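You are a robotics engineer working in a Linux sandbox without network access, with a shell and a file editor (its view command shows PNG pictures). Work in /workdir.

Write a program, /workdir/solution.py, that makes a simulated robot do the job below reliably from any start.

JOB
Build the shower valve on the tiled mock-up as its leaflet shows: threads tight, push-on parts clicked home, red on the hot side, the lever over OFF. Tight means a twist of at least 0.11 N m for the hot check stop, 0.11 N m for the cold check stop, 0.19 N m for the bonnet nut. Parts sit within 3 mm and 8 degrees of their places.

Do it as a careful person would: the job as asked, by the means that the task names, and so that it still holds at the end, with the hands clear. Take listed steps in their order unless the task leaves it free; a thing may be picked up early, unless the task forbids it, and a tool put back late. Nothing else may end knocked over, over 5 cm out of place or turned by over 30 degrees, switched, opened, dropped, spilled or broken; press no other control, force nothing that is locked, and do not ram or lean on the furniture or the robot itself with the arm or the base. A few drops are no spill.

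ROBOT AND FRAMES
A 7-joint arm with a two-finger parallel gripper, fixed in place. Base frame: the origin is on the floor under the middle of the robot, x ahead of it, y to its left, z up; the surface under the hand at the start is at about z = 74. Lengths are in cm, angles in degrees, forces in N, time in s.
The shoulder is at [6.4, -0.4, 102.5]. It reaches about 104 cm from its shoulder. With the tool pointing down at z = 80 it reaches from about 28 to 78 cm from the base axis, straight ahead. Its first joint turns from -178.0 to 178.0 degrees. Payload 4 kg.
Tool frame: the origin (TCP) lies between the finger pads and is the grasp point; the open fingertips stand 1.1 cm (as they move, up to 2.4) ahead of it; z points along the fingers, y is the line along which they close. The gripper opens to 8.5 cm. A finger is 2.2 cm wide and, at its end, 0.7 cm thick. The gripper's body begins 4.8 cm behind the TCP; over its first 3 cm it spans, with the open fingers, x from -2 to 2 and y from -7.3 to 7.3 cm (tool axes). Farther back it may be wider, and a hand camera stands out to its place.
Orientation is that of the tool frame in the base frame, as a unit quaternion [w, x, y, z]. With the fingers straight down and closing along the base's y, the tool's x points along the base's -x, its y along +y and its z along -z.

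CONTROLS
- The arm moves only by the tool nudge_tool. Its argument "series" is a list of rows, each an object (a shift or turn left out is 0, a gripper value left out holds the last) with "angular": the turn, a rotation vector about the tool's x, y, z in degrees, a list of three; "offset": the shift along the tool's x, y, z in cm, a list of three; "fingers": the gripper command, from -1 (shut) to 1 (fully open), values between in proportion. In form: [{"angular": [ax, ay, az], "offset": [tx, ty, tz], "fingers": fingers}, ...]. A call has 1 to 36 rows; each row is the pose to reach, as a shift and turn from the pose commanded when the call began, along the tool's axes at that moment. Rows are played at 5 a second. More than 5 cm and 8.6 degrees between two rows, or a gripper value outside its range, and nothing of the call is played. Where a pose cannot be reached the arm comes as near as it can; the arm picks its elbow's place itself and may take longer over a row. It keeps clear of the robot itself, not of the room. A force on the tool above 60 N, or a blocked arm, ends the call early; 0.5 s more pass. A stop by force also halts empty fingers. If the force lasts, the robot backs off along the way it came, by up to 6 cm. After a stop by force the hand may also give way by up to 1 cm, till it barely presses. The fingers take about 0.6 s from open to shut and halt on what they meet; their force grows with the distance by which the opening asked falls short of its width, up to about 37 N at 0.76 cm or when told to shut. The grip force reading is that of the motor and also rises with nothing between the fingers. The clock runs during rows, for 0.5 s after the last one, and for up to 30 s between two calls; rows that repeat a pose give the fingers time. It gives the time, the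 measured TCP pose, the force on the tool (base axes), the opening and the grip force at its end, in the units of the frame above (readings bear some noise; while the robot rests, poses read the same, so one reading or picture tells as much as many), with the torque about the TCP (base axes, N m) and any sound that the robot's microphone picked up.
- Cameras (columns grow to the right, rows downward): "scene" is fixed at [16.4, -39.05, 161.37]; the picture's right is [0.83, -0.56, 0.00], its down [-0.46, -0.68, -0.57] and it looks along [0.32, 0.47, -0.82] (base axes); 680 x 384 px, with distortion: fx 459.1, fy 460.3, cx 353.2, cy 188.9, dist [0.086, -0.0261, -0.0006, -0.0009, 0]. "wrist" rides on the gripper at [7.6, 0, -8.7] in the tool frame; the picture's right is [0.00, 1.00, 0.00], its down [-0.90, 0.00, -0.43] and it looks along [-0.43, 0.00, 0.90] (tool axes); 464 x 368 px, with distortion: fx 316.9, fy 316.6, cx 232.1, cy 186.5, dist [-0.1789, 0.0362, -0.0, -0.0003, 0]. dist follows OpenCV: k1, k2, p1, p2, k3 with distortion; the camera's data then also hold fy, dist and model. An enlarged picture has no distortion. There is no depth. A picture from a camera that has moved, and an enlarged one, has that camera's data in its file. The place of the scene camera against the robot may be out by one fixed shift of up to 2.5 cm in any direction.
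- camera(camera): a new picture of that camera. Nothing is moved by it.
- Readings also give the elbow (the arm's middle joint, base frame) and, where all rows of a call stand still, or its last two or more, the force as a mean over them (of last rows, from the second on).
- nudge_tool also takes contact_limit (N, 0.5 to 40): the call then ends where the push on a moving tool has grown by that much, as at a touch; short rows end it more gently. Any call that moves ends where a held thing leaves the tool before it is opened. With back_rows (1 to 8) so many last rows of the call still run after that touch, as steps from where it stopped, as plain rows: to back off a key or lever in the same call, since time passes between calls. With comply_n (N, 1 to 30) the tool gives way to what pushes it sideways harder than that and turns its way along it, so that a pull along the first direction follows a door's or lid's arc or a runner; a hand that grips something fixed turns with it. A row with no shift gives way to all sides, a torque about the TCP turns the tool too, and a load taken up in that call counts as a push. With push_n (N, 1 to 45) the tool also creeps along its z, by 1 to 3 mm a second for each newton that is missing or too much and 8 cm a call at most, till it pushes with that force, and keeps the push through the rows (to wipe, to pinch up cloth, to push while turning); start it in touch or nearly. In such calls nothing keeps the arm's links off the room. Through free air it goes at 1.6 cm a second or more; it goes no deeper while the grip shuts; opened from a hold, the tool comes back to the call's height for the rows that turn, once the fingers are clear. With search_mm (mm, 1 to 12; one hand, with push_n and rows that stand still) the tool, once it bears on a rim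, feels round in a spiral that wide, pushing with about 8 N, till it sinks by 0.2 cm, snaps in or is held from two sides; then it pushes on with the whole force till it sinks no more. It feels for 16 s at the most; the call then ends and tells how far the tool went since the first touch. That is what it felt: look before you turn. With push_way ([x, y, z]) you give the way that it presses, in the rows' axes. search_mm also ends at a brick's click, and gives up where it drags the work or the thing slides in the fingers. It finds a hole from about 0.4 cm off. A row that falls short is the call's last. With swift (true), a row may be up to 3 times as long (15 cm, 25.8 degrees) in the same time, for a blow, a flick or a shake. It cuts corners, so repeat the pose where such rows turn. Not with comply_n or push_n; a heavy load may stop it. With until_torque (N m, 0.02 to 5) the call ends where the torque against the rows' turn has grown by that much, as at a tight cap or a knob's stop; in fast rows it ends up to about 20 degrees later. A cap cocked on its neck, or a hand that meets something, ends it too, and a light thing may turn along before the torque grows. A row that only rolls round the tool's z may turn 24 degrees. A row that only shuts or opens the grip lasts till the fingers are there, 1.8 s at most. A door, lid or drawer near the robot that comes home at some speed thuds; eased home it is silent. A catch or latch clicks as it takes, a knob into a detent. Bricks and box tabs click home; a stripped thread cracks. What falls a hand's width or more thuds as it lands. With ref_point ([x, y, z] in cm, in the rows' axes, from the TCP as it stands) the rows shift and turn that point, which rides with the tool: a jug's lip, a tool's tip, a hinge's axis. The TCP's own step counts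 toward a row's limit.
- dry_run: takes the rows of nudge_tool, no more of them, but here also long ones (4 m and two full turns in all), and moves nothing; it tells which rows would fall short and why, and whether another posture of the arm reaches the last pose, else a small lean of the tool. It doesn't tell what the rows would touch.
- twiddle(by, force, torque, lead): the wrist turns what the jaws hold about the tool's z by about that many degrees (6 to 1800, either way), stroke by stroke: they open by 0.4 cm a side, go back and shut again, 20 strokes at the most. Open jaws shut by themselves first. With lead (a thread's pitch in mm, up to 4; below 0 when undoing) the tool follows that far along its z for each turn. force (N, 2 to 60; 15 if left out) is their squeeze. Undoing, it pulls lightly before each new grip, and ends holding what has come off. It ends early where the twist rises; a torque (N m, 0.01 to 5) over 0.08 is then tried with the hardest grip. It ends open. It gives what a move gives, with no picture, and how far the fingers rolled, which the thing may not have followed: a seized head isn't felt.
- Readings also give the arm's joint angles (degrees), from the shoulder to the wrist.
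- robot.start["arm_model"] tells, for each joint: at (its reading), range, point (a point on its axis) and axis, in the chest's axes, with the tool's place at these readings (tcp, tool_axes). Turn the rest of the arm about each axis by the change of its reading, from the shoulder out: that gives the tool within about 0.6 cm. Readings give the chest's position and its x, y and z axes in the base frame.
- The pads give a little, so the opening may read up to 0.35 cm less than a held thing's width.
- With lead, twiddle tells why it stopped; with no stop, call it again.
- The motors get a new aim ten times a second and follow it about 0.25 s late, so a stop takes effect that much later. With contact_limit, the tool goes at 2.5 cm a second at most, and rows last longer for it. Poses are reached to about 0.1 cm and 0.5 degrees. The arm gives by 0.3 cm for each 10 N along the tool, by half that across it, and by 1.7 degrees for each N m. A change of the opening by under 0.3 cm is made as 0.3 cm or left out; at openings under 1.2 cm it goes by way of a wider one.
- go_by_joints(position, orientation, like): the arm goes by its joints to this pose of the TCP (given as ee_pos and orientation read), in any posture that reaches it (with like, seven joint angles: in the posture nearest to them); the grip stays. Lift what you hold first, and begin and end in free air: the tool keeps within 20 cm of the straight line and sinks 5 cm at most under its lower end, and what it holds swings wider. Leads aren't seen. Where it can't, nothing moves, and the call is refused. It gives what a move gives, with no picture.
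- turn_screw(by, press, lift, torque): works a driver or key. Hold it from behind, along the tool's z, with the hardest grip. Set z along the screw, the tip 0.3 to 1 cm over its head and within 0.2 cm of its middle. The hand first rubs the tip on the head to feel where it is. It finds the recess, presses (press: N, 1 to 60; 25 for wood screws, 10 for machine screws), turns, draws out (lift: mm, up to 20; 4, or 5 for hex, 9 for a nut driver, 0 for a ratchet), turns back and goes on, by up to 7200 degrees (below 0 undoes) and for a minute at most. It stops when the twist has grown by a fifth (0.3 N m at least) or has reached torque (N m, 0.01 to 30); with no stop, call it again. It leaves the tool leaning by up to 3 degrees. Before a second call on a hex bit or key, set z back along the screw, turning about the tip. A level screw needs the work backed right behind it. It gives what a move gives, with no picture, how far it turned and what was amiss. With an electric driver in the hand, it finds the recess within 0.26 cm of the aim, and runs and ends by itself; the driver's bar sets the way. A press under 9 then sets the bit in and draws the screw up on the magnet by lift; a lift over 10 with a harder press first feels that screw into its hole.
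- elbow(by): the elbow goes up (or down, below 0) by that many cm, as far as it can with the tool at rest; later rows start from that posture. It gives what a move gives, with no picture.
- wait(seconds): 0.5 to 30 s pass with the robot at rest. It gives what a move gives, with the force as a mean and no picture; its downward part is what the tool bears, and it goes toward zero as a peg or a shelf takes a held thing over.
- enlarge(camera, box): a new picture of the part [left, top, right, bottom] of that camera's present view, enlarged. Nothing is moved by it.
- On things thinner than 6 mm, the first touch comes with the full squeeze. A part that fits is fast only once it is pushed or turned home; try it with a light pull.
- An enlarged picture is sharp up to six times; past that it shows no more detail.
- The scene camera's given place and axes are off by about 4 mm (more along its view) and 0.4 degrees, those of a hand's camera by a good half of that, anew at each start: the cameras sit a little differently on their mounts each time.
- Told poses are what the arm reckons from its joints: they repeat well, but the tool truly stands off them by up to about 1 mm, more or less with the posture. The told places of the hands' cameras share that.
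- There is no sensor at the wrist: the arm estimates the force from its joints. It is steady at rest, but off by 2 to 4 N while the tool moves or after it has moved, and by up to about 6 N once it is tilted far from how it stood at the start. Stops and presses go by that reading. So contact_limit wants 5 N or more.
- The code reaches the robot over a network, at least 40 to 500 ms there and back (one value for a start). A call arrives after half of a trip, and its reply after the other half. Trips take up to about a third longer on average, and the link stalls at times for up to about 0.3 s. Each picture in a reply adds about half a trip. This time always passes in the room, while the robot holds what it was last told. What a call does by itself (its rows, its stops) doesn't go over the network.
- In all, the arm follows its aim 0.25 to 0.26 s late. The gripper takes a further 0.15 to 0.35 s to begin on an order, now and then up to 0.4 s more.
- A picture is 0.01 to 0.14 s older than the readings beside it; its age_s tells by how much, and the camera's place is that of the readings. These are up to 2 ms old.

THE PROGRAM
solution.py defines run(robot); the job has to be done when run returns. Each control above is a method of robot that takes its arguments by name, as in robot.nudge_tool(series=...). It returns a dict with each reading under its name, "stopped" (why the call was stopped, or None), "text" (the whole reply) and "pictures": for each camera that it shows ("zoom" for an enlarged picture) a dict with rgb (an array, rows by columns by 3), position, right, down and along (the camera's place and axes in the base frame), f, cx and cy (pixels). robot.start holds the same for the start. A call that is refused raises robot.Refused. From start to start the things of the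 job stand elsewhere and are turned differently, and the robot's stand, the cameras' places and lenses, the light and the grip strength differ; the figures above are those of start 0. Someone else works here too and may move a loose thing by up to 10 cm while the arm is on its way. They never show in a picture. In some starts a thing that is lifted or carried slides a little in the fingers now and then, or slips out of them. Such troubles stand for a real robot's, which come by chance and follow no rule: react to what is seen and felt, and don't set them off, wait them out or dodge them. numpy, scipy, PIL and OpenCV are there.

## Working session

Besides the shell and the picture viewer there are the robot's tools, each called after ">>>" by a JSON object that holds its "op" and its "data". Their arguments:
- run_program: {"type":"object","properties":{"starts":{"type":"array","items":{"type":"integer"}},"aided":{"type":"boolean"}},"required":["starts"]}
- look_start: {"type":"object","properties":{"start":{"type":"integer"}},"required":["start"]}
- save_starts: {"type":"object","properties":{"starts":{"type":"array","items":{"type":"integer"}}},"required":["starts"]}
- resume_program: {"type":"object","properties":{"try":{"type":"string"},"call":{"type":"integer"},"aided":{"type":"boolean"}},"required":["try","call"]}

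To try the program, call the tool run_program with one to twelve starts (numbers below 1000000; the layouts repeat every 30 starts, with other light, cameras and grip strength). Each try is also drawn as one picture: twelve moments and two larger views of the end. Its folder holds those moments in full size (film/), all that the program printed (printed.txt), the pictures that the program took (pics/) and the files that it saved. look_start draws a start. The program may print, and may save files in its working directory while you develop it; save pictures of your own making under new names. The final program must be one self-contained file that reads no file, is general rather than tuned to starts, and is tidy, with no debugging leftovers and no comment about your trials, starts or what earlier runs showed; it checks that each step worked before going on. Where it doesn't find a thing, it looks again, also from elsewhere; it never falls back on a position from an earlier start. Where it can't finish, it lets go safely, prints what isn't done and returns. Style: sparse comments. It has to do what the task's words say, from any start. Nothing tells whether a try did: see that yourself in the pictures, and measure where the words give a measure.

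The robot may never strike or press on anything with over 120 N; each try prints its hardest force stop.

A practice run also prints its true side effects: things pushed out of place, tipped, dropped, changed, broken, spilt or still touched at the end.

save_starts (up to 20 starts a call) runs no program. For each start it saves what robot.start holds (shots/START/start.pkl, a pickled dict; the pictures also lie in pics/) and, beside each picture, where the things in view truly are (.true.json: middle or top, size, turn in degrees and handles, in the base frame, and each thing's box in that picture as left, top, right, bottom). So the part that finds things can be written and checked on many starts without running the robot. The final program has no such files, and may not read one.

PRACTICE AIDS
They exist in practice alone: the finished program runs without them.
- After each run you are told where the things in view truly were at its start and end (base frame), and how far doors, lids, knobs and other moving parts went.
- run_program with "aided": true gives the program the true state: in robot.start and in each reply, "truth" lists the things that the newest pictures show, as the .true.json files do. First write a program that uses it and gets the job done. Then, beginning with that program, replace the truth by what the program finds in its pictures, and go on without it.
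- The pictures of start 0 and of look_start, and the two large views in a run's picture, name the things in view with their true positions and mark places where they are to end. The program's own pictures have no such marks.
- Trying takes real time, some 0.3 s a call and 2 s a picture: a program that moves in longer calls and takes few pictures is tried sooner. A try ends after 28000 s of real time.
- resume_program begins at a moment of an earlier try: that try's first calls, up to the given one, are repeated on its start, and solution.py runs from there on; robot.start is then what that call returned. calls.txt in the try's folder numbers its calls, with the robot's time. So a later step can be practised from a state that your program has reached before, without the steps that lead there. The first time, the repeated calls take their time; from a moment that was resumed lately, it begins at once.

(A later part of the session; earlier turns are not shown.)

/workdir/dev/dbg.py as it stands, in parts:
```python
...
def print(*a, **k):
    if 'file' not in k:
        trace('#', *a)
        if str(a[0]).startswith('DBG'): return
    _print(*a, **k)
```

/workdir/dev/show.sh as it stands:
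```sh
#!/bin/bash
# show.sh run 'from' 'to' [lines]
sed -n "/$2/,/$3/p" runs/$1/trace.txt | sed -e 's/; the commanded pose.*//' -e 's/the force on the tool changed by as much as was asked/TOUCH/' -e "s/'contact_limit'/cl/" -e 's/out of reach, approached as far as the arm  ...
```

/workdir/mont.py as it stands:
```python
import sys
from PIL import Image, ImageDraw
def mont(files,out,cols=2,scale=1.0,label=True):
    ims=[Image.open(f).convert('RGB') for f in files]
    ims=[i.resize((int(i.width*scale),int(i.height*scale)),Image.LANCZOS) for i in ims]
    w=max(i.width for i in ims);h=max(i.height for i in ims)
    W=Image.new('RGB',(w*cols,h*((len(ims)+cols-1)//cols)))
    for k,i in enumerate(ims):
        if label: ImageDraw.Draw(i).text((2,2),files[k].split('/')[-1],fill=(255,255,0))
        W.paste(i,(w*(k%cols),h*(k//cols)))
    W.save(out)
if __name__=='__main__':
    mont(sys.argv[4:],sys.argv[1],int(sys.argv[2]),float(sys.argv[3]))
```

```bash
cd /workdir; grep -h "^[#*]" runs/016_start0/trace.txt | sed -n '/== mixer/,$p' | cut -c1-200; echo; dev/show.sh 016_start11 '^\* held' ZZZ; echo;  dev/show.sh 016_start1 'hover mixer' 'search' | tail -22;  echo; grep -h "^[#*]" runs/016_start2/trace.txt | sed -n '/== mixer/,/not come/p' | cut -c1-200
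```

```text
# DBG == mixer cartridge 368.3
* inspect mixer cartridge 0.76 at [ 64.1  -17.87  75.75] tip 90 yaw -116 others [(0.75, 0, -120), (0.27, 0, -120), (0.06, 1, 0)] | true ([64.1, -17.9, 75.7], -116.0, 90)
* hover mixer cartridge 0.69 at [ 64.13 -17.91  75.75] tip 90 yaw -116 | true ([64.1, -17.9, 75.7], -116.0, 90)
* held mixer cartridge 0.72 d [-0.17  0.04  0.21] w [0.  1.6 0. ] 0.72 d [-0.17  0.04  0.21] w [0.  1.6 0. ] | true ([60.1, 7.9, 86.4], 75.0, 0)
# DBG short -0.11 
# DBG touch -0.6
# DBG push 15 -0.72 
# DBG push 25 -1.68 heard: snap
# DBG foot -1.68
# DBG == bonnet nut 426.4
* inspect bonnet nut 0.78 at [56.73 -8.68 75.35] tip 0 yaw 0 others [(0.47, -1, 0), (0.17, 0, 120), (0.1, 0, 150)] | true ([56.7, -8.6, 75.3], 31.0, 0)
* hover bonnet nut 0.71 at [56.7  -8.61 75.35] tip 0 yaw 0 | true ([56.7, -8.6, 75.3], 31.0, 0)
* held bonnet nut 0.82 d [ 0.1   0.03 -0.11] w [ 0.  -0.4 -0. ] 0.81 d [ 0.12  0.03 -0.14] w [ 0.  -0.6 -0. ] | true ([60.0, 7.9, 88.9], 16.0, 0)
# DBG short 0.13 
# DBG twiddle 0.25 None strokes: 6
# DBG twiddle 0.28 the twist at the wrist rose to the torque asked for stopped: the twist at the wrist rose to the torque asked for
# DBG touch 0.4
# DBG foot 0.4
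# DBG == scald limit ring 571.9
* inspect scald limit ring 0.73 at [65.16 -5.62 74.8 ] tip 0 yaw 0 others [(0.72, 1, 0), (0.3, 0, -120)] | true ([65.2, -5.6, 74.8], 154.0, 0)
* hover scald limit ring 0.60 at [65.22 -5.59 74.8 ] tip 0 yaw 0 | true ([65.2, -5.6, 74.8], 154.0, 0)
* held scald limit ring 0.74 d [ 0.14  0.02 -0.23] w [ 0.  -1.4 -0. ] 0.74 d [ 0.16  0.02 -0.26] w [ 0.  -0.7 -0. ] | true ([60.0, 8.0, 88.4], -101.0, 0)
# DBG short 0.25 
# DBG touch 2.73
# DBG push 15 2.68 
# DBG push 25 2.68 
# DBG push 35 2.67 
# DBG push 45 2.67 
# DBG foot 2.67
# DBG == chrome sleeve 625.3
* inspect chrome sleeve 0.67 at [ 36.73 -20.52  76.5 ] tip 180 yaw 0 others [(0.63, 1, 0), (0.31, 0, -180), (0.13, 1, 0)] | true ([36.8, -20.5, 76.5], 81.0, 0)
* hover chrome sleeve 0.41 at [ 36.71 -20.53  76.5 ] tip 180 yaw 0 | true ([36.8, -20.5, 76.5], 81.0, 0)
* held chrome sleeve 0.49 d [ 0.08  0.07 -0.12] w [ 0.  1. -0.] 0.49 d [-0.16 -0.01  0.51] w [ 0.   1.1 -0. ] | true ([36.7, -20.5, 79.1], 82.0, 0)
* held chrome sleeve 0.53 d [-0.08 -0.03  0.19] w [-0.  2.  0.] 0.51 d [-0.56 -0.12  0.38] w [ 0.  -1.1 -0. ] | true ([63.9, -15.0, 78.5], 165.0, 89)
* inspect chrome sleeve 0.48 at [ 63.8  -15.22  76.65] tip 90 yaw -105 others [(0.32, 0, 60), (0.22, 0, -30), (0.17, 0, 90)] | true ([63.8, -15.2, 76.6], 165.0, 90)
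* hover chrome sleeve 0.47 at [ 63.82 -15.16  76.65] tip 90 yaw -105 | true ([63.8, -15.2, 76.6], 165.0, 90)
* held chrome sleeve 0.68 d [-0.09  0.02  0.1 ] w [-0.  -0.5 -0. ] 0.68 d [-0.09  0.02  0.09] w [-0.  -0.5 -0. ] | true ([59.9, 7.9, 90.3], 25.0, 0)
# DBG short -0.17 
# DBG touch -0.18
# DBG push 15 -0.21 
# DBG push 25 -0.19 
# DBG push 35 -0.2 
# DBG push 45 -0.23 
# DBG foot -0.23
# DBG == trim plate 733.1
* inspect trim plate 0.44 at [42.18 24.52 75.65] tip 0 yaw -0 others [(0.29, -1, 0), (0.17, -1, 0), (0.11, 1, 0)] | true ([42.2, 24.6, 75.6], 90.0, 0)
* hover trim plate 0.37 at [42.24 24.52 75.65] tip 0 yaw -0 | true ([42.2, 24.6, 75.6], 90.0, 0)
* held trim plate 0.34 d [-0.08  0.03  0.12] w [-0.   0.6  0. ] 0.34 d [-0.07  0.03  0.11] w [0.  0.7 0. ] | true ([60.0, 7.9, 89.4], -90.0, 0)
# DBG short -0.14 
# DBG touch -0.05
# DBG push 15 -0.01 
# DBG push 25 -0.04 
# DBG push 35 -0.19 
# DBG push 45 -0.27 
# DBG foot -0.27
# DBG == handle spline 794.1
* inspect handle spline 0.81 at [ 59.79 -26.26  74.9 ] tip 90 yaw -43 others [(0.53, 0, 150), (0.52, 0, 150), (0.44, 1, 0)] | true ([59.8, -26.3, 74.9], 137.0, 90)
* hover handle spline 0.84 at [ 59.78 -26.27  74.9 ] tip 90 yaw -43 | true ([59.8, -26.3, 74.9], 137.0, 90)
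* held handle spline 0.86 d [-0.12  0.02  0.09] w [-0.   0.3 -0. ] 0.86 d [-0.07  0.02  0.03] w [ 0. -0.  0.] | true ([59.8, 7.9, 88.9], -90.0, 0)
# DBG short -0.38 
# DBG touch 5.23
# DBG push 15 5.18 
# DBG push 25 5.09 heard: snap
# DBG foot 5.09
# DBG == lever 842.0
* inspect lever 0.53 at [70.83 33.46 75.8 ] tip 0 yaw -81 others [(0.5, 1, 0), (0.43, -1, 0), (0.29, 0, 90)] | true ([71.3, 30.3, 75.8], 8.0, 0)
* hover lever 0.55 at [70.86 33.5  75.8 ] tip 0 yaw -81 | true ([71.3, 30.3, 75.8], 8.0, 0)
* held lever 0.60 d [-0.06  0.05  0.11] w [ 0.  -0.6  0.2] 0.60 d [-0.43  0.03  0.29] w [ 0.1 -8.3 -1.3] | true ([56.7, 8.0, 89.9], -91.0, 1)
# DBG short -0.33 
# DBG touch 5.18
# DBG push 15 5.17 
# DBG push 25 5.12 
# DBG push 35 5.04 heard: snap
# DBG foot 5.04
# DBG == index cap 888.6
* inspect index cap 0.82 at [ 78.63 -19.41  74.75] tip 0 yaw 0 others [(0.39, -1, 0), (0.31, 1, 0), (0.21, 0, 150)] | true ([78.6, -19.4, 74.7], 144.0, 0)
* hover index cap 0.79 at [ 78.63 -19.45  74.75] tip 0 yaw 0 | true ([78.6, -19.4, 74.7], 144.0, 0)
# index cap: the part slipped out of the fingers
* sight index cap 0.81 at [ 80.34 -22.1   74.75] tip 180 yaw 0 | true ([78.6, -19.4, 74.7], 144.0, 0)
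* inspect index cap 0.73 at [ 80.24 -22.11  74.75] tip 0 yaw 0 others [(0.58, -1, 0), (0.54, -1, 0), (0.28, 1, 0)] | true ([78.6, -19.4, 74.7], 144.0, 0)
* hover index cap 0.67 at [ 80.46 -22.17  74.75] tip 0 yaw 0 | true ([78.6, -19.4, 74.7], 144.0, 0)
* held index cap 0.63 d [-0.24  0.03  0.38] w [0. 1. 0.] 0.71 d [-0.37  0.02  0.53] w [-0.  -0.8 -0. ] | true ([59.9, 7.9, 90.3], -51.0, 180)
* held index cap 0.65 d [-0.  0.  0.] w [-0.   0.1 -0. ] 0.64 d [ 0.01  0.   -0.02] w [-0.   0.3 -0. ] | true ([60.1, 8.0, 90.9], -51.0, 179)
# DBG short -0.25 
# DBG touch 8.63
# DBG push 15 8.61 
# DBG push 25 8.59 
# DBG push 35 8.57 
# DBG push 45 8.56 
# DBG foot 8.56

* held hot check stop 0.66 d [ 0.13  0.02 -0.38] w [ 0.  -0.9 -0. ] 0.69 d [ 0.23  0.02 -0.51] w [-0.   0.4  0. ] | true ([60.0,-1.5,83.1],7.0,1)
  view 18 held hot check stop
* held hot check stop 0.70 d [ 0.07  0.01 -0.09] w [-0.   0.6  0. ] 0.70 d [ 0.09  0.   -0.12] w [-0.   1.2  0. ] | true ([60.0,-1.5,83.1],7.0,0)
# hot check stop: there is no place to set it down
# Stopped: trouble with a held part

  402.9 nudge 25  [59.36,-0.83,87.28] [-59.9,44.7,0.1] F [-0.7,-1.2,0.0] w 3.48 j [66,71,84,104,-46,40,-38] 
  407.6 elbow 0 {'by': 30} [59.34,-0.85,87.32] [-60.1,44.7,0.0] F [-0.3,-1.0,1.2] w 3.48 j [29,40,10,103,58,47,-127] ['OOR: row 1']
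  view 26 held mixer cartridge
* held mixer cartridge 0.50 d [-0.08 -0.    0.14] w [0.  1.2 0. ] 0.54 d [-0.07 -0.    0.19] w [0.  7.1 0. ] | true ([59.9,-1.8,87.4],120.0,22)
  409.5 nudge 2  [59.4,-0.85,87.51] [-60.0,43.9,0.0] F [-0.1,-1.7,0.2] w 3.48 j [28,40,9,103,57,47,-126] 
  412.1 nudge 9 {cl: 7} [59.3,-0.94,85.29] [-59.9,44.0,0.0] F [0.9,0.1,2.5] w 3.48 j [29,42,10,104,58,44,-129] ["stopped in row 9: TOUCH
# DBG short 0.11 
  413.1 nudge 1  [59.3,-0.88,85.29] [-60.0,43.9,0.0] F [-0.4,-0.2,1.8] w 4.45 j [29,42,10,104,58,44,-129] 
  414.9 nudge 6  [59.35,-0.93,91.65] [-60.0,43.9,0.1] F [-0.1,-0.9,-1.1] w 4.45 j [28,36,9,101,54,50,-120] 
  416.9 nudge 7  [60.05,-1.95,91.6] [-59.9,-0.4,-0.2] F [-1.8,-0.2,0.6] w 4.45 j [-11,39,-15,77,10,66,-65] 
  418.3 nudge 1  [60.05,-1.94,91.59] [-59.9,-0.4,-0.2] F [-1.8,-0.2,0.6] w 0.0 j [-11,39,-15,77,10,66,-65] 
  419.3 nudge 2  [60.05,-1.94,91.59] [-59.9,-0.4,-0.2] F [-1.8,-0.2,0.6] w 0.0 j [-11,39,-15,77,10,66,-65] 
  420.3 nudge 2  [59.91,-2.0,91.6] [-59.9,-0.0,0.3] F [-0.5,-1.0,0.7] w 0.0 j [-11,38,-15,78,10,65,-65] 
  421.3 nudge 2  [60.02,-2.02,91.59] [-59.9,-0.1,0.1] F [-0.7,-1.3,1.2] w 0.0 j [-11,38,-15,77,10,65,-65] 
  424.1 nudge 11 {cl: 7} [60.02,-1.94,88.35] [-59.9,-0.1,0.1] F [0.8,-0.8,2.2] w 0.0 j [-11,41,-16,80,12,61,-66] 
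  425.3 nudge 3  [59.95,-1.95,91.63] [-59.9,-0.0,0.3] F [0.1,-0.4,-2.2] w 0.0 j [-11,38,-16,78,11,65,-66] 
# mixer cartridge: it is not on its seat
  426.7 nudge 4  [59.99,-1.98,96.63] [-59.9,-0.0,0.3] F [0.5,-0.1,-0.7] w 0.0 j [-11,36,-16,72,9,73,-65] 
  428.3 nudge 1  [59.99,-1.96,96.62] [-59.9,-0.1,0.2] F [0.5,-0.1,-0.5] w 8.51 j [-11,36,-16,72,10,73,-65] 
  430.9 nudge 10  [56.95,-2.0,104.86] [0.0,25.4,-0.5] F [-0.7,-1.1,0.1] w 8.51 j [-29,14,-33,98,12,45,-8] 
  431.7 elbow 0 {'by': 30} [56.95,-1.98,104.88] [0.0,25.4,-0.5] F [-0.6,-1.1,0.2] w 8.51 j [-29,14,-33,98,12,45,-8] ['OOR: row 1']
  view 27 search mixer cartridge

# DBG == mixer cartridge 357.8
* inspect mixer cartridge 0.71 at [ 57.8  -21.12  75.75] tip 90 yaw 157 others [(0.28, 0, -30), (0.08, 1, 0), (0.07, 1, 0)] | true ([57.8, -21.1, 75.7], 157.0, 90)
* hover mixer cartridge 0.72 at [ 57.88 -21.16  75.75] tip 90 yaw 157 | true ([57.8, -21.1, 75.7], 157.0, 90)
* held mixer cartridge 0.73 d [-0.02  0.01  0.13] w [ 0.  0. -0.] 0.73 d [-0.    0.01  0.11] w [ 0.   0.3 -0. ] | true ([65.1, 3.0, 86.5], -113.0, 0)
# DBG short 0.02 
# DBG touch 0.09
# DBG push 15 -0.52 
# DBG push 25 -0.72 
# DBG push 35 -0.74 
# DBG push 45 -0.78 
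# DBG foot -0.78
# DBG == bonnet nut 420.5
* inspect bonnet nut 0.88 at [47.35  2.01 75.35] tip 0 yaw 0 others [(0.56, -1, 0), (0.24, 0, 0), (0.1, 0, 60)] | true ([47.3, 2.1, 75.3], -106.0, 0)
* hover bonnet nut 0.85 at [47.36  2.07 75.35] tip 0 yaw 0 | true ([47.3, 2.1, 75.3], -106.0, 0)
* held bonnet nut 0.82 d [ 0.04  0.   -0.1 ] w [ 0.  -0.6 -0. ] 0.82 d [ 0.01 -0.   -0.08] w [ 0.  -1.3 -0. ] | true ([65.0, 2.9, 89.9], -61.0, 0)
# DBG short 0.56 
# DBG searched 0.49 
* held bonnet nut 0.84 d [ 0.04  0.   -0.08] w [ 0.  -2.7  0. ] 0.84 d [ 0.03  0.   -0.07] w [ 0. -3.  0.] | true ([64.9, 2.9, 89.9], -59.0, 3)
# DBG short 0.61 
# DBG searched 0.52 
* held bonnet nut 0.83 d [ 0.   -0.   -0.01] w [-0.  -0.1 -0. ] 0.83 d [ 0.   -0.   -0.01] w [-0.  -0.1 -0. ] | true ([64.9, 2.9, 89.7], -58.0, 1)
# DBG short 0.59 
# DBG searched 0.58 
* held bonnet nut 0.79 d [ 0.02 -0.   -0.02] w [-0.   1.9  0. ] 0.80 d [ 0.    0.01 -0.01] w [-0.   1.7  0. ] | true ([64.6, 2.7, 89.8], -59.0, 4)
* held bonnet nut 0.81 d [-0.03 -0.01  0.02] w [-0.  -0.2 -0. ] 0.81 d [-0.03  0.    0.03] w [-0.  -0.3 -0. ] | true ([54.0, -29.0, 77.1], -133.0, 0)
* inspect bonnet nut 0.92 at [ 53.99 -28.98  75.35] tip 0 yaw 0 others [(0.57, -1, 0), (0.17, 0, 150), (0.08, -1, 0)] | true ([54.0, -28.9, 75.3], -133.0, 0)
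* hover bonnet nut 0.86 at [ 53.99 -28.97  75.35] tip 0 yaw 0 | true ([54.0, -28.9, 75.3], -133.0, 0)
* held bonnet nut 0.81 d [ 0.05  0.   -0.02] w [ 0.  -0.7  0. ] 0.81 d [ 0.05  0.01 -0.03] w [ 0.  -0.7  0. ] | true ([64.9, 3.0, 89.8], -58.0, 0)
# DBG short 0.53 
# DBG searched 0.52 
* held bonnet nut 0.80 d [-0.02  0.01  0.02] w [0.  2.1 0. ] 0.80 d [ 0.01  0.   -0.02] w [0.  2.4 0. ] | true ([64.8, 2.9, 89.8], -58.0, 3)
# DBG short 0.41 
# DBG searched 0.36 
* held bonnet nut 0.82 d [ 0.02 -0.   -0.02] w [-0.  -0.5 -0. ] 0.82 d [ 0.02  0.   -0.03] w [-0.  -0.6 -0. ] | true ([65.0, 3.0, 89.8], -58.0, 0)
# DBG short 0.39 
# DBG searched 0.33 
# DBG twiddle -0.16 None strokes: 6
# DBG twiddle -0.42 None strokes: 5
# DBG twiddle -0.81 None strokes: 5
# DBG twiddle -0.84 None strokes: 5
# bonnet nut: it did not come tight
```

View /workdir/runs/016_start0/film.png

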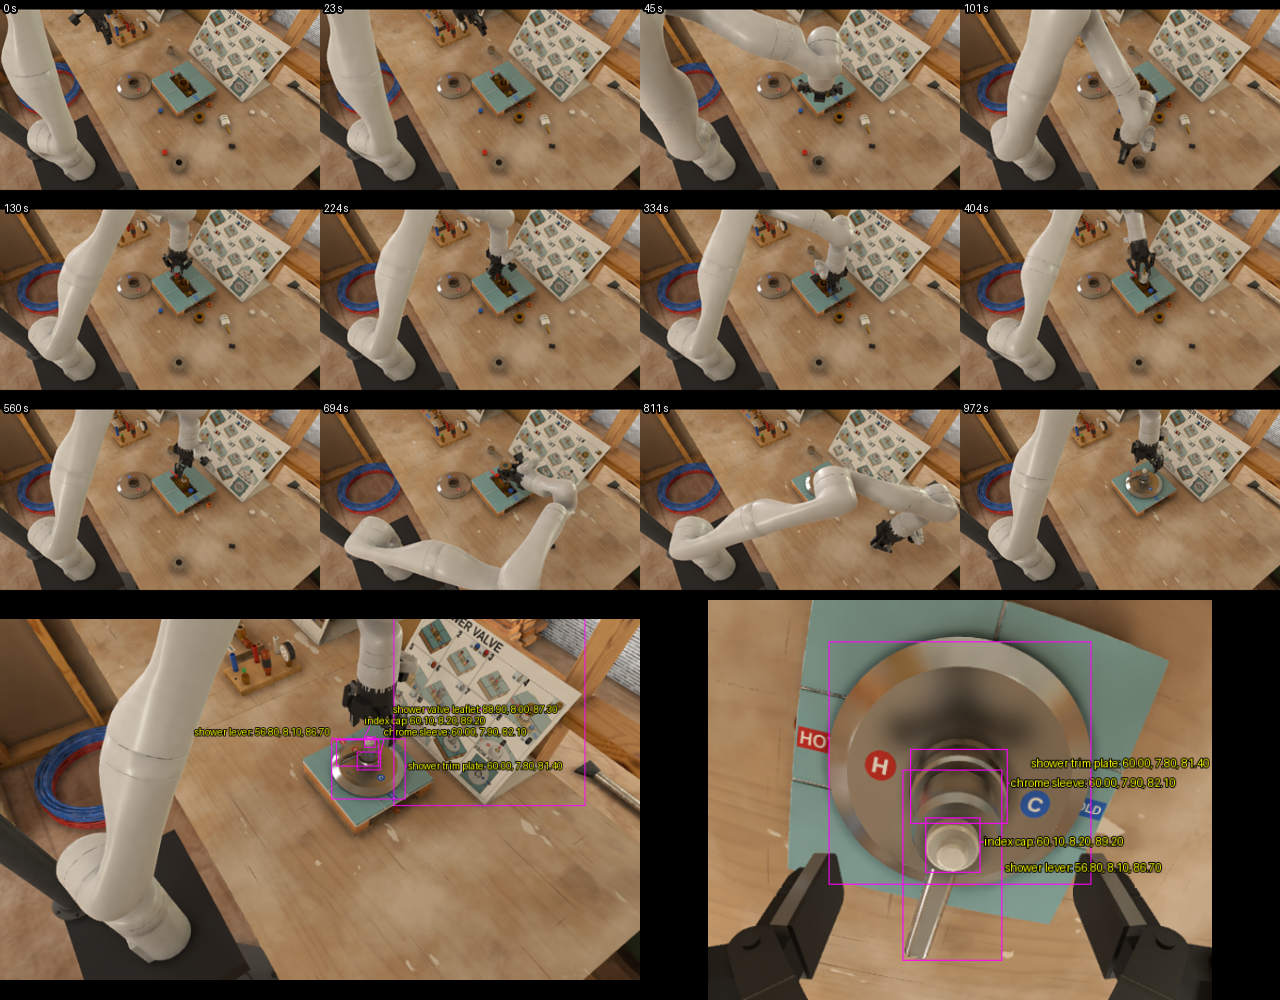

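```bash
cd /workdir && grep "  view" runs/016_start0/trace.txt | tail -34 | awk '{printf "%s %s %s; ", $2,$3,$NF}'; echo; dev/show.sh 016_start2 'touch 0.09' 'foot'; dev/show.sh 016_start1 'hover mixer' 'held' ; python3 dev/sv.py 4 0.8 016_start1:25+,26+,26 016_start0:35,36,37,38,39,40,41,42,43,44,45,46,47
```

```text
29 held nut; 30 built nut; 31 inspect ring; 32 hover ring; 33 held ring; 34 built ring; 35 inspect sleeve; 36 hover sleeve; 37 held sleeve; 38 held sleeve; 39 inspect sleeve; 40 hover sleeve; 41 held sleeve; 42 built sleeve; 43 inspect plate; 44 hover plate; 45 held plate; 46 built plate; 47 inspect spline; 48 hover spline; 49 held spline; 50 built spline; 51 inspect lever; 52 hover lever; 53 held lever; 54 built lever; 55 inspect cap; 56 hover cap; 57 search cap; 58 inspect cap; 59 hover cap; 60 held cap; 61 held cap; 62 built cap; 
# DBG touch 0.09
  411.2 nudge 6 {'push_n': 15} [65.16,2.89,90.17] [74.7,0.3,-0.7] F [0.4,-2.5,11.2] w 0.0 j [14,45,22,67,-17,70,83] 
# DBG push 15 -0.52 
  413.1 nudge 6 {'push_n': 25} [65.41,2.91,89.97] [74.8,0.5,-1.0] F [-2.1,-1.9,23.4] w 0.0 j [13,46,22,67,-17,69,83] 
# DBG push 25 -0.72 
  414.9 nudge 6 {'push_n': 35} [65.46,2.92,89.95] [74.8,0.7,-1.2] F [-6.1,-2.0,35.0] w 0.0 j [13,46,22,67,-17,69,83] 
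# DBG push 35 -0.74 
  416.8 nudge 6 {'push_n': 45} [65.48,2.93,89.91] [74.8,0.7,-1.3] F [-9.9,-2.2,45.1] w 0.0 j [13,46,22,67,-17,69,83] 
# DBG push 45 -0.78 
# DBG foot -0.78
  view 24 hover mixer cartridge
* hover mixer cartridge 0.75 at [ 64.77 -31.86  75.75] tip 90 yaw -125 | true ([64.7,-31.9,75.7],-125.0,90)
  373.9 nudge 2  [64.93,-31.54,81.03] [235.7,-24.0,-0.1] F [-0.8,-0.4,1.3] w 5.04 j [-36,64,9,49,-34,74,-73] 
  374.9 nudge 2  [64.94,-31.69,81.06] [235.2,-24.0,-0.1] F [-0.7,3.0,0.8] w 5.04 j [-36,63,9,49,-34,73,-73] 
  375.9 nudge 2  [65.01,-31.52,81.03] [235.2,-24.0,-0.1] F [0.2,2.3,0.8] w 5.04 j [-36,63,9,49,-34,73,-73] 
  378.3 nudge 9 {cl: 7} [64.96,-31.52,76.61] [235.2,-24.0,-0.2] F [0.6,-0.9,2.2] w 5.04 j [-36,67,9,50,-34,69,-71] 
  379.2 nudge 2  [64.97,-31.54,76.66] [235.2,-24.0,-0.1] F [0.6,-0.9,2.2] w 5.04 j [-36,67,9,50,-34,69,-71] 
  380.2 nudge 2  [64.89,-31.61,76.8] [235.1,-24.1,0.3] F [0.3,0.6,0.6] w 5.04 j [-36,66,8,51,-34,69,-70] 
  381.2 nudge 2  [65.0,-31.53,76.67] [235.7,-24.0,-0.1] F [-0.4,-0.9,0.3] w 5.04 j [-36,67,9,50,-34,70,-71] 
  383.2 nudge 1  [65.0,-31.54,76.7] [235.7,-24.0,-0.1] F [-0.5,-0.8,0.3] w 3.48 j [-36,67,9,50,-34,70,-71] 
  384.6 nudge 4  [64.98,-31.58,79.25] [235.7,-23.9,-0.2] F [-0.2,1.0,-0.7] w 3.48 j [-36,65,9,49,-34,72,-72] 
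  389.8 nudge 22  [62.43,-9.72,85.97] [22.1,42.2,0.3] F [-0.4,-0.6,0.0] w 3.48 j [-56,48,-47,112,24,2,27] 
  392.2 nudge 9  [59.68,-2.94,86.12] [75.4,65.8,-0.0] F [-0.7,0.4,-0.5] w 3.48 j [-66,94,-87,81,29,61,80] 
  396.1 elbow 0 {'by': 30} [59.65,-2.92,86.13] [75.3,65.8,0.0] F [-0.3,1.1,-0.3] w 3.48 j [-40,61,-12,83,-53,74,140] ['OOR: row 1']
  view 25 held mixer cartridge
```

View /workdir/pics/m.png

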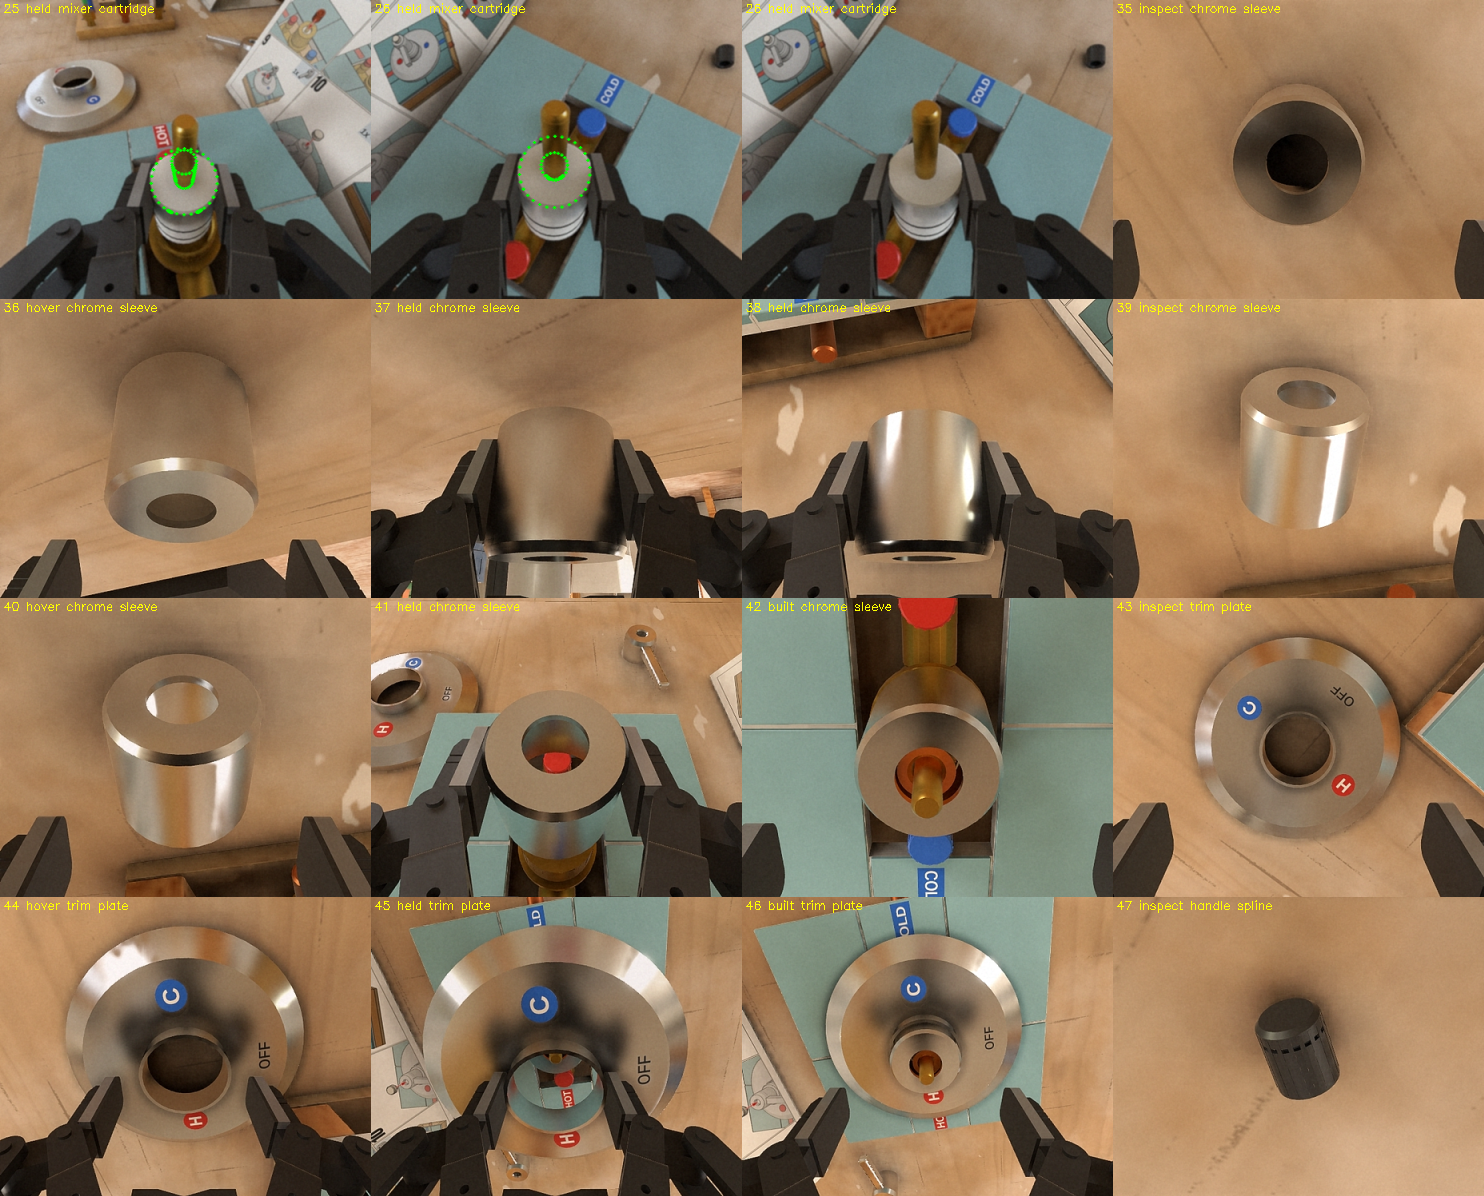

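```bash
cd /workdir && python3 dev/sv.py 4 0.8 016_start0:48,49,50,51,52,53,54,55,56,57,58,59,60,61,62,34
```

```text
(no output)
```

View /workdir/pics/m.png

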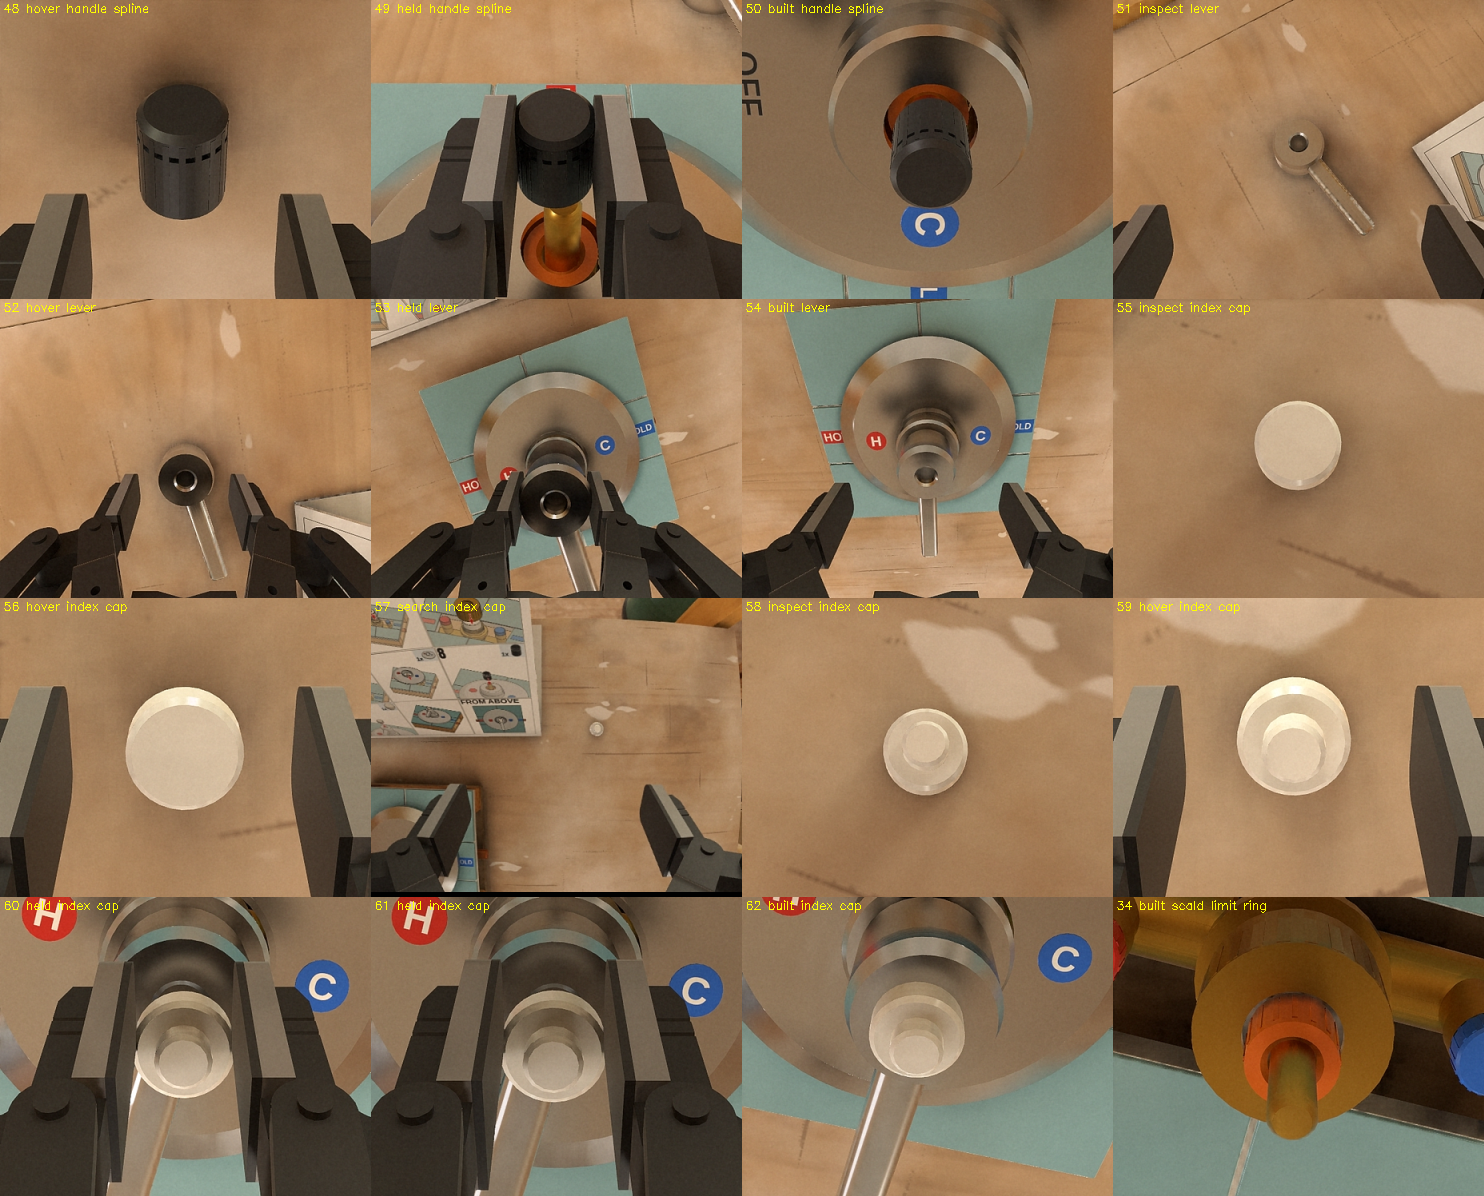

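```bash
cd /workdir && for r in 015_start1 016_start0; do grep -B4 -A14 "slipped out" runs/$r/trace.txt | grep -v "  view" | sed -e 's/; the commanded pose.*//' -e 's/, /,/g' | grep -B3 -A1 "slipped\|^\* \(sight\|inspect\)" | cut -c1-170; done; grep -l "left the tool" runs/*/printed.txt runs/*/calls.txt 2>/dev/null | head; tail -5 runs/016_start0/calls.txt | cut -c1-200
```

```text
  436.7 nudge 1  [62.04,-44.07,76.88] [-39.9,8.3,-0.0] F [-0.5,-0.6,0.8] w 4.6 j [-31,66,21,50,-22,59,8] 
  438.1 nudge 4  [62.05,-44.15,79.37] [-39.9,8.5,-0.1] F [-1.3,0.2,-1.5] w 4.6 j [-31,64,21,49,-21,62,8] 
  439.9 nudge 27  [64.06,-34.96,81.53] [-31.8,8.3,-0.1] F [-0.4,0.3,0.8] w 0.0 j [-23,57,19,60,-19,57,10] ['stopped in row 6: the held thing left the tool
# bonnet nut: the part slipped out of the fingers
  441.3 nudge 4  [63.99,-35.02,86.51] [-31.9,8.3,-0.1] F [-0.5,-0.5,-0.6] w 0.0 j [-23,54,20,57,-18,64,9] 
  442.9 nudge 1  [64.04,-34.94,86.5] [-31.9,8.1,-0.1] F [-1.7,-0.5,-0.1] w 8.51 j [-23,54,20,57,-18,64,9] 
  445.1 nudge 8  [61.01,-34.98,104.93] [-0.2,25.7,0.1] F [0.6,-0.4,0.6] w 8.51 j [-38,34,5,65,-22,63,48] 
* sight bonnet nut 0.87 at [ 65.03 -37.51  75.35] tip 0 yaw 0 | true ([65.0,-37.6,75.3],42.0,0)
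  449.0 nudge 8  [64.32,-36.95,84.6] [-40.0,12.2,-0.1] F [1.2,-0.4,1.3] w 8.51 j [-22,54,22,61,-20,56,3] 
* inspect bonnet nut 0.80 at [ 65.03 -37.59  75.35] tip 0 yaw 0 others [(0.19,-1,0),(0.13,-1,0),(0.11,0,150)] | true ([65.0,-37.6,75.3],42.0,0)
  451.4 nudge 3  [64.82,-37.5,79.85] [-30.0,7.8,-0.0] F [-0.9,-0.2,0.6] w 8.51 j [-26,61,18,53,-19,60,12] 
--
  463.2 nudge 1  [64.84,-37.42,76.88] [-30.0,8.0,-0.0] F [-0.3,-0.4,1.3] w 4.67 j [-26,63,18,54,-19,57,13] 
  464.6 nudge 4  [64.86,-37.45,79.37] [-30.0,8.0,-0.0] F [0.0,-1.3,0.1] w 4.67 j [-26,62,18,54,-19,59,12] 
  467.1 nudge 23  [65.35,-20.26,84.24] [-17.1,8.2,-0.3] F [-0.1,-1.7,-0.3] w 3.51 j [-11,48,15,73,-15,53,12] ['stopped in row 11: the held thing left the tool
# bonnet nut: the part slipped out of the fingers
  468.5 nudge 1  [65.37,-20.24,84.26] [-17.1,8.1,-0.2] F [0.1,-1.4,0.7] w 4.56 j [-11,48,15,73,-15,53,12] 
  469.9 nudge 4  [65.3,-20.27,89.25] [-17.1,8.2,-0.3] F [-2.6,-0.4,-1.2] w 4.56 j [-11,45,16,70,-14,59,11] 
  471.1 nudge 1  [65.36,-20.28,89.2] [-17.1,8.3,-0.2] F [-2.2,0.0,-1.6] w 8.51 j [-11,45,16,70,-14,59,11] 
  473.1 nudge 7  [62.27,-20.24,104.93] [0.2,25.7,0.2] F [-0.3,0.1,1.6] w 8.51 j [-21,24,7,81,-18,53,35] 
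* sight bonnet nut 0.84 at [ 66.86 -24.94  75.35] tip 0 yaw 0 | true ([66.8,-25.0,75.3],74.0,0)
  477.3 nudge 8  [65.97,-24.7,84.61] [-19.9,12.1,0.3] F [-0.9,0.0,2.0] w 8.51 j [-15,48,15,73,-16,49,14] 
* inspect bonnet nut 0.84 at [ 66.87 -25.    75.35] tip 0 yaw 0 others [(0.83,1,0),(0.5,-1,0),(0.19,0,-150)] | true ([66.8,-25.0,75.3],74.0,0)
  479.6 nudge 3  [66.85,-25.04,79.67] [-20.0,-0.2,0.2] F [0.0,-0.9,2.7] w 8.51 j [-17,62,15,52,-15,68,10] 
  907.1 nudge 1  [79.0,-19.52,77.19] [-10.2,16.4,0.1] F [-0.3,1.4,-1.4] w 2.2 j [-10,66,17,50,-22,51,16] 
  908.6 nudge 4  [78.99,-19.53,79.8] [-10.2,16.4,-0.0] F [2.2,0.1,-1.1] w 2.2 j [-10,64,17,49,-21,53,16] 
  909.9 nudge 22  [77.38,-15.32,81.31] [-7.0,16.4,-0.2] F [0.1,-1.3,-0.4] w 0.0 j [-6,59,16,57,-20,50,17] ['stopped in row 3: the held thing left the tool
# index cap: the part slipped out of the fingers
  911.4 nudge 4  [77.31,-15.3,86.39] [-7.1,16.4,-0.1] F [-1.4,-0.6,-1.1] w 0.0 j [-6,56,17,54,-19,56,16] 
  913.1 nudge 1  [77.35,-15.29,86.27] [-7.1,16.4,-0.1] F [-1.3,-0.1,-0.7] w 8.51 j [-6,56,17,54,-19,56,16] 
  915.5 nudge 8  [74.33,-15.33,104.89] [-0.2,25.4,0.1] F [-1.4,-0.6,-0.8] w 8.51 j [-9,38,13,58,-18,62,23] 
* sight index cap 0.81 at [ 80.34 -22.1   74.75] tip 180 yaw 0 | true ([78.6,-19.4,74.7],144.0,0)
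  919.7 nudge 9  [75.72,-23.72,82.67] [20.0,38.1,-0.2] F [1.1,-0.3,-2.7] w 8.51 j [-37,57,-14,71,-34,32,78] 
* inspect index cap 0.73 at [ 80.24 -22.11  74.75] tip 0 yaw 0 others [(0.58,-1,0),(0.54,-1,0),(0.28,1,0)] | true ([78.6,-19.4,74.7],144.0,0)
  923.3 nudge 8  [80.53,-22.25,79.1] [-20.1,16.1,-0.2] F [-1.7,-0.9,-2.1] w 8.51 j [-9,69,26,39,-26,59,6] 
runs/010_start0/printed.txt
runs/015_start2/printed.txt
399 967.0 s nudge_tool
400 967.9 s nudge_tool
401 968.8 s nudge_tool
402 971.5 s nudge_tool
403 971.7 s enlarge
```

```bash
cd /workdir && for d in runs/002_start0 runs/003_start0 runs/004_start0; do echo $d; ls $d/pics | grep png | tr '\n' ' '; echo; done; cat dev/e1.py | head -20
```

```text
runs/002_start0
000_scene.png 000_wrist.png 001_zoom.png 002_zoom.png 003_zoom.png 004_zoom.png 005_zoom.png 006_zoom.png 007_zoom.png 008_zoom.png 009_zoom.png 
runs/003_start0
000_scene.png 000_wrist.png 005_wrist.png 006_zoom.png 007_zoom.png 009_wrist.png 010_zoom.png 011_zoom.png 015_wrist.png 016_zoom.png 017_zoom.png 020_wrist.png 021_zoom.png 022_zoom.png 024_wrist.png 025_zoom.png 026_zoom.png 028_wrist.png 030_zoom.png 031_zoom.png 
runs/004_start0
000_scene.png 000_wrist.png 003_wrist.png 005_wrist.png 008_wrist.png 010_zoom.png 014_zoom.png 019_zoom.png 024_zoom.png 029_zoom.png 033_zoom.png 038_zoom.png 043_zoom.png 048_zoom.png 053_zoom.png 058_zoom.png 064_zoom.png 069_zoom.png 
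def run(robot):
    a=Arm(robot)
    T={t['name']:t for t in robot.start['truth']}
    B=onplane(robot.start['pictures']['scene'],[391,155],80)
    print(B)
    a.move([45,10,103],down(90),ang=8); a.rep(); print(a.last['text'])
    a.move([B[0],B[1],95]); a.rep()
    log=[]
    for yaw,tilt,h in [(90,0,14),(90,25,14),(0,0,14),(-90,0,14),(-150,0,14),(-150,-15,10)]:
        R=down(yaw,tilt)
        # camera axis through B
        al=R@np.array([-.43,0,.9]); cp=B-al*(h+10)
        if yaw==0: a.move(R=down(45))
        a.move(cp-R@np.array([7.6,0,-8.7]),R); a.rep()
        pic=a.cam(); z=a.zoom(pic,B,2.2); z2=a.zoom(pic,B,5)
        log.append((a.last['ee_pos'],a.last['orientation'],pic,z,z2))
    pickle.dump(log,open('log.pkl','wb'))
```

```bash
cd /workdir && python3 mont.py pics/m.png 2 1 runs/002_start0/pics/00{1,2,3,4}_zoom.png; python3 -c "
import cv2; print(cv2.imread('/workdir/pics/m.png').shape)"
```

```text
(770, 1360, 3)
```

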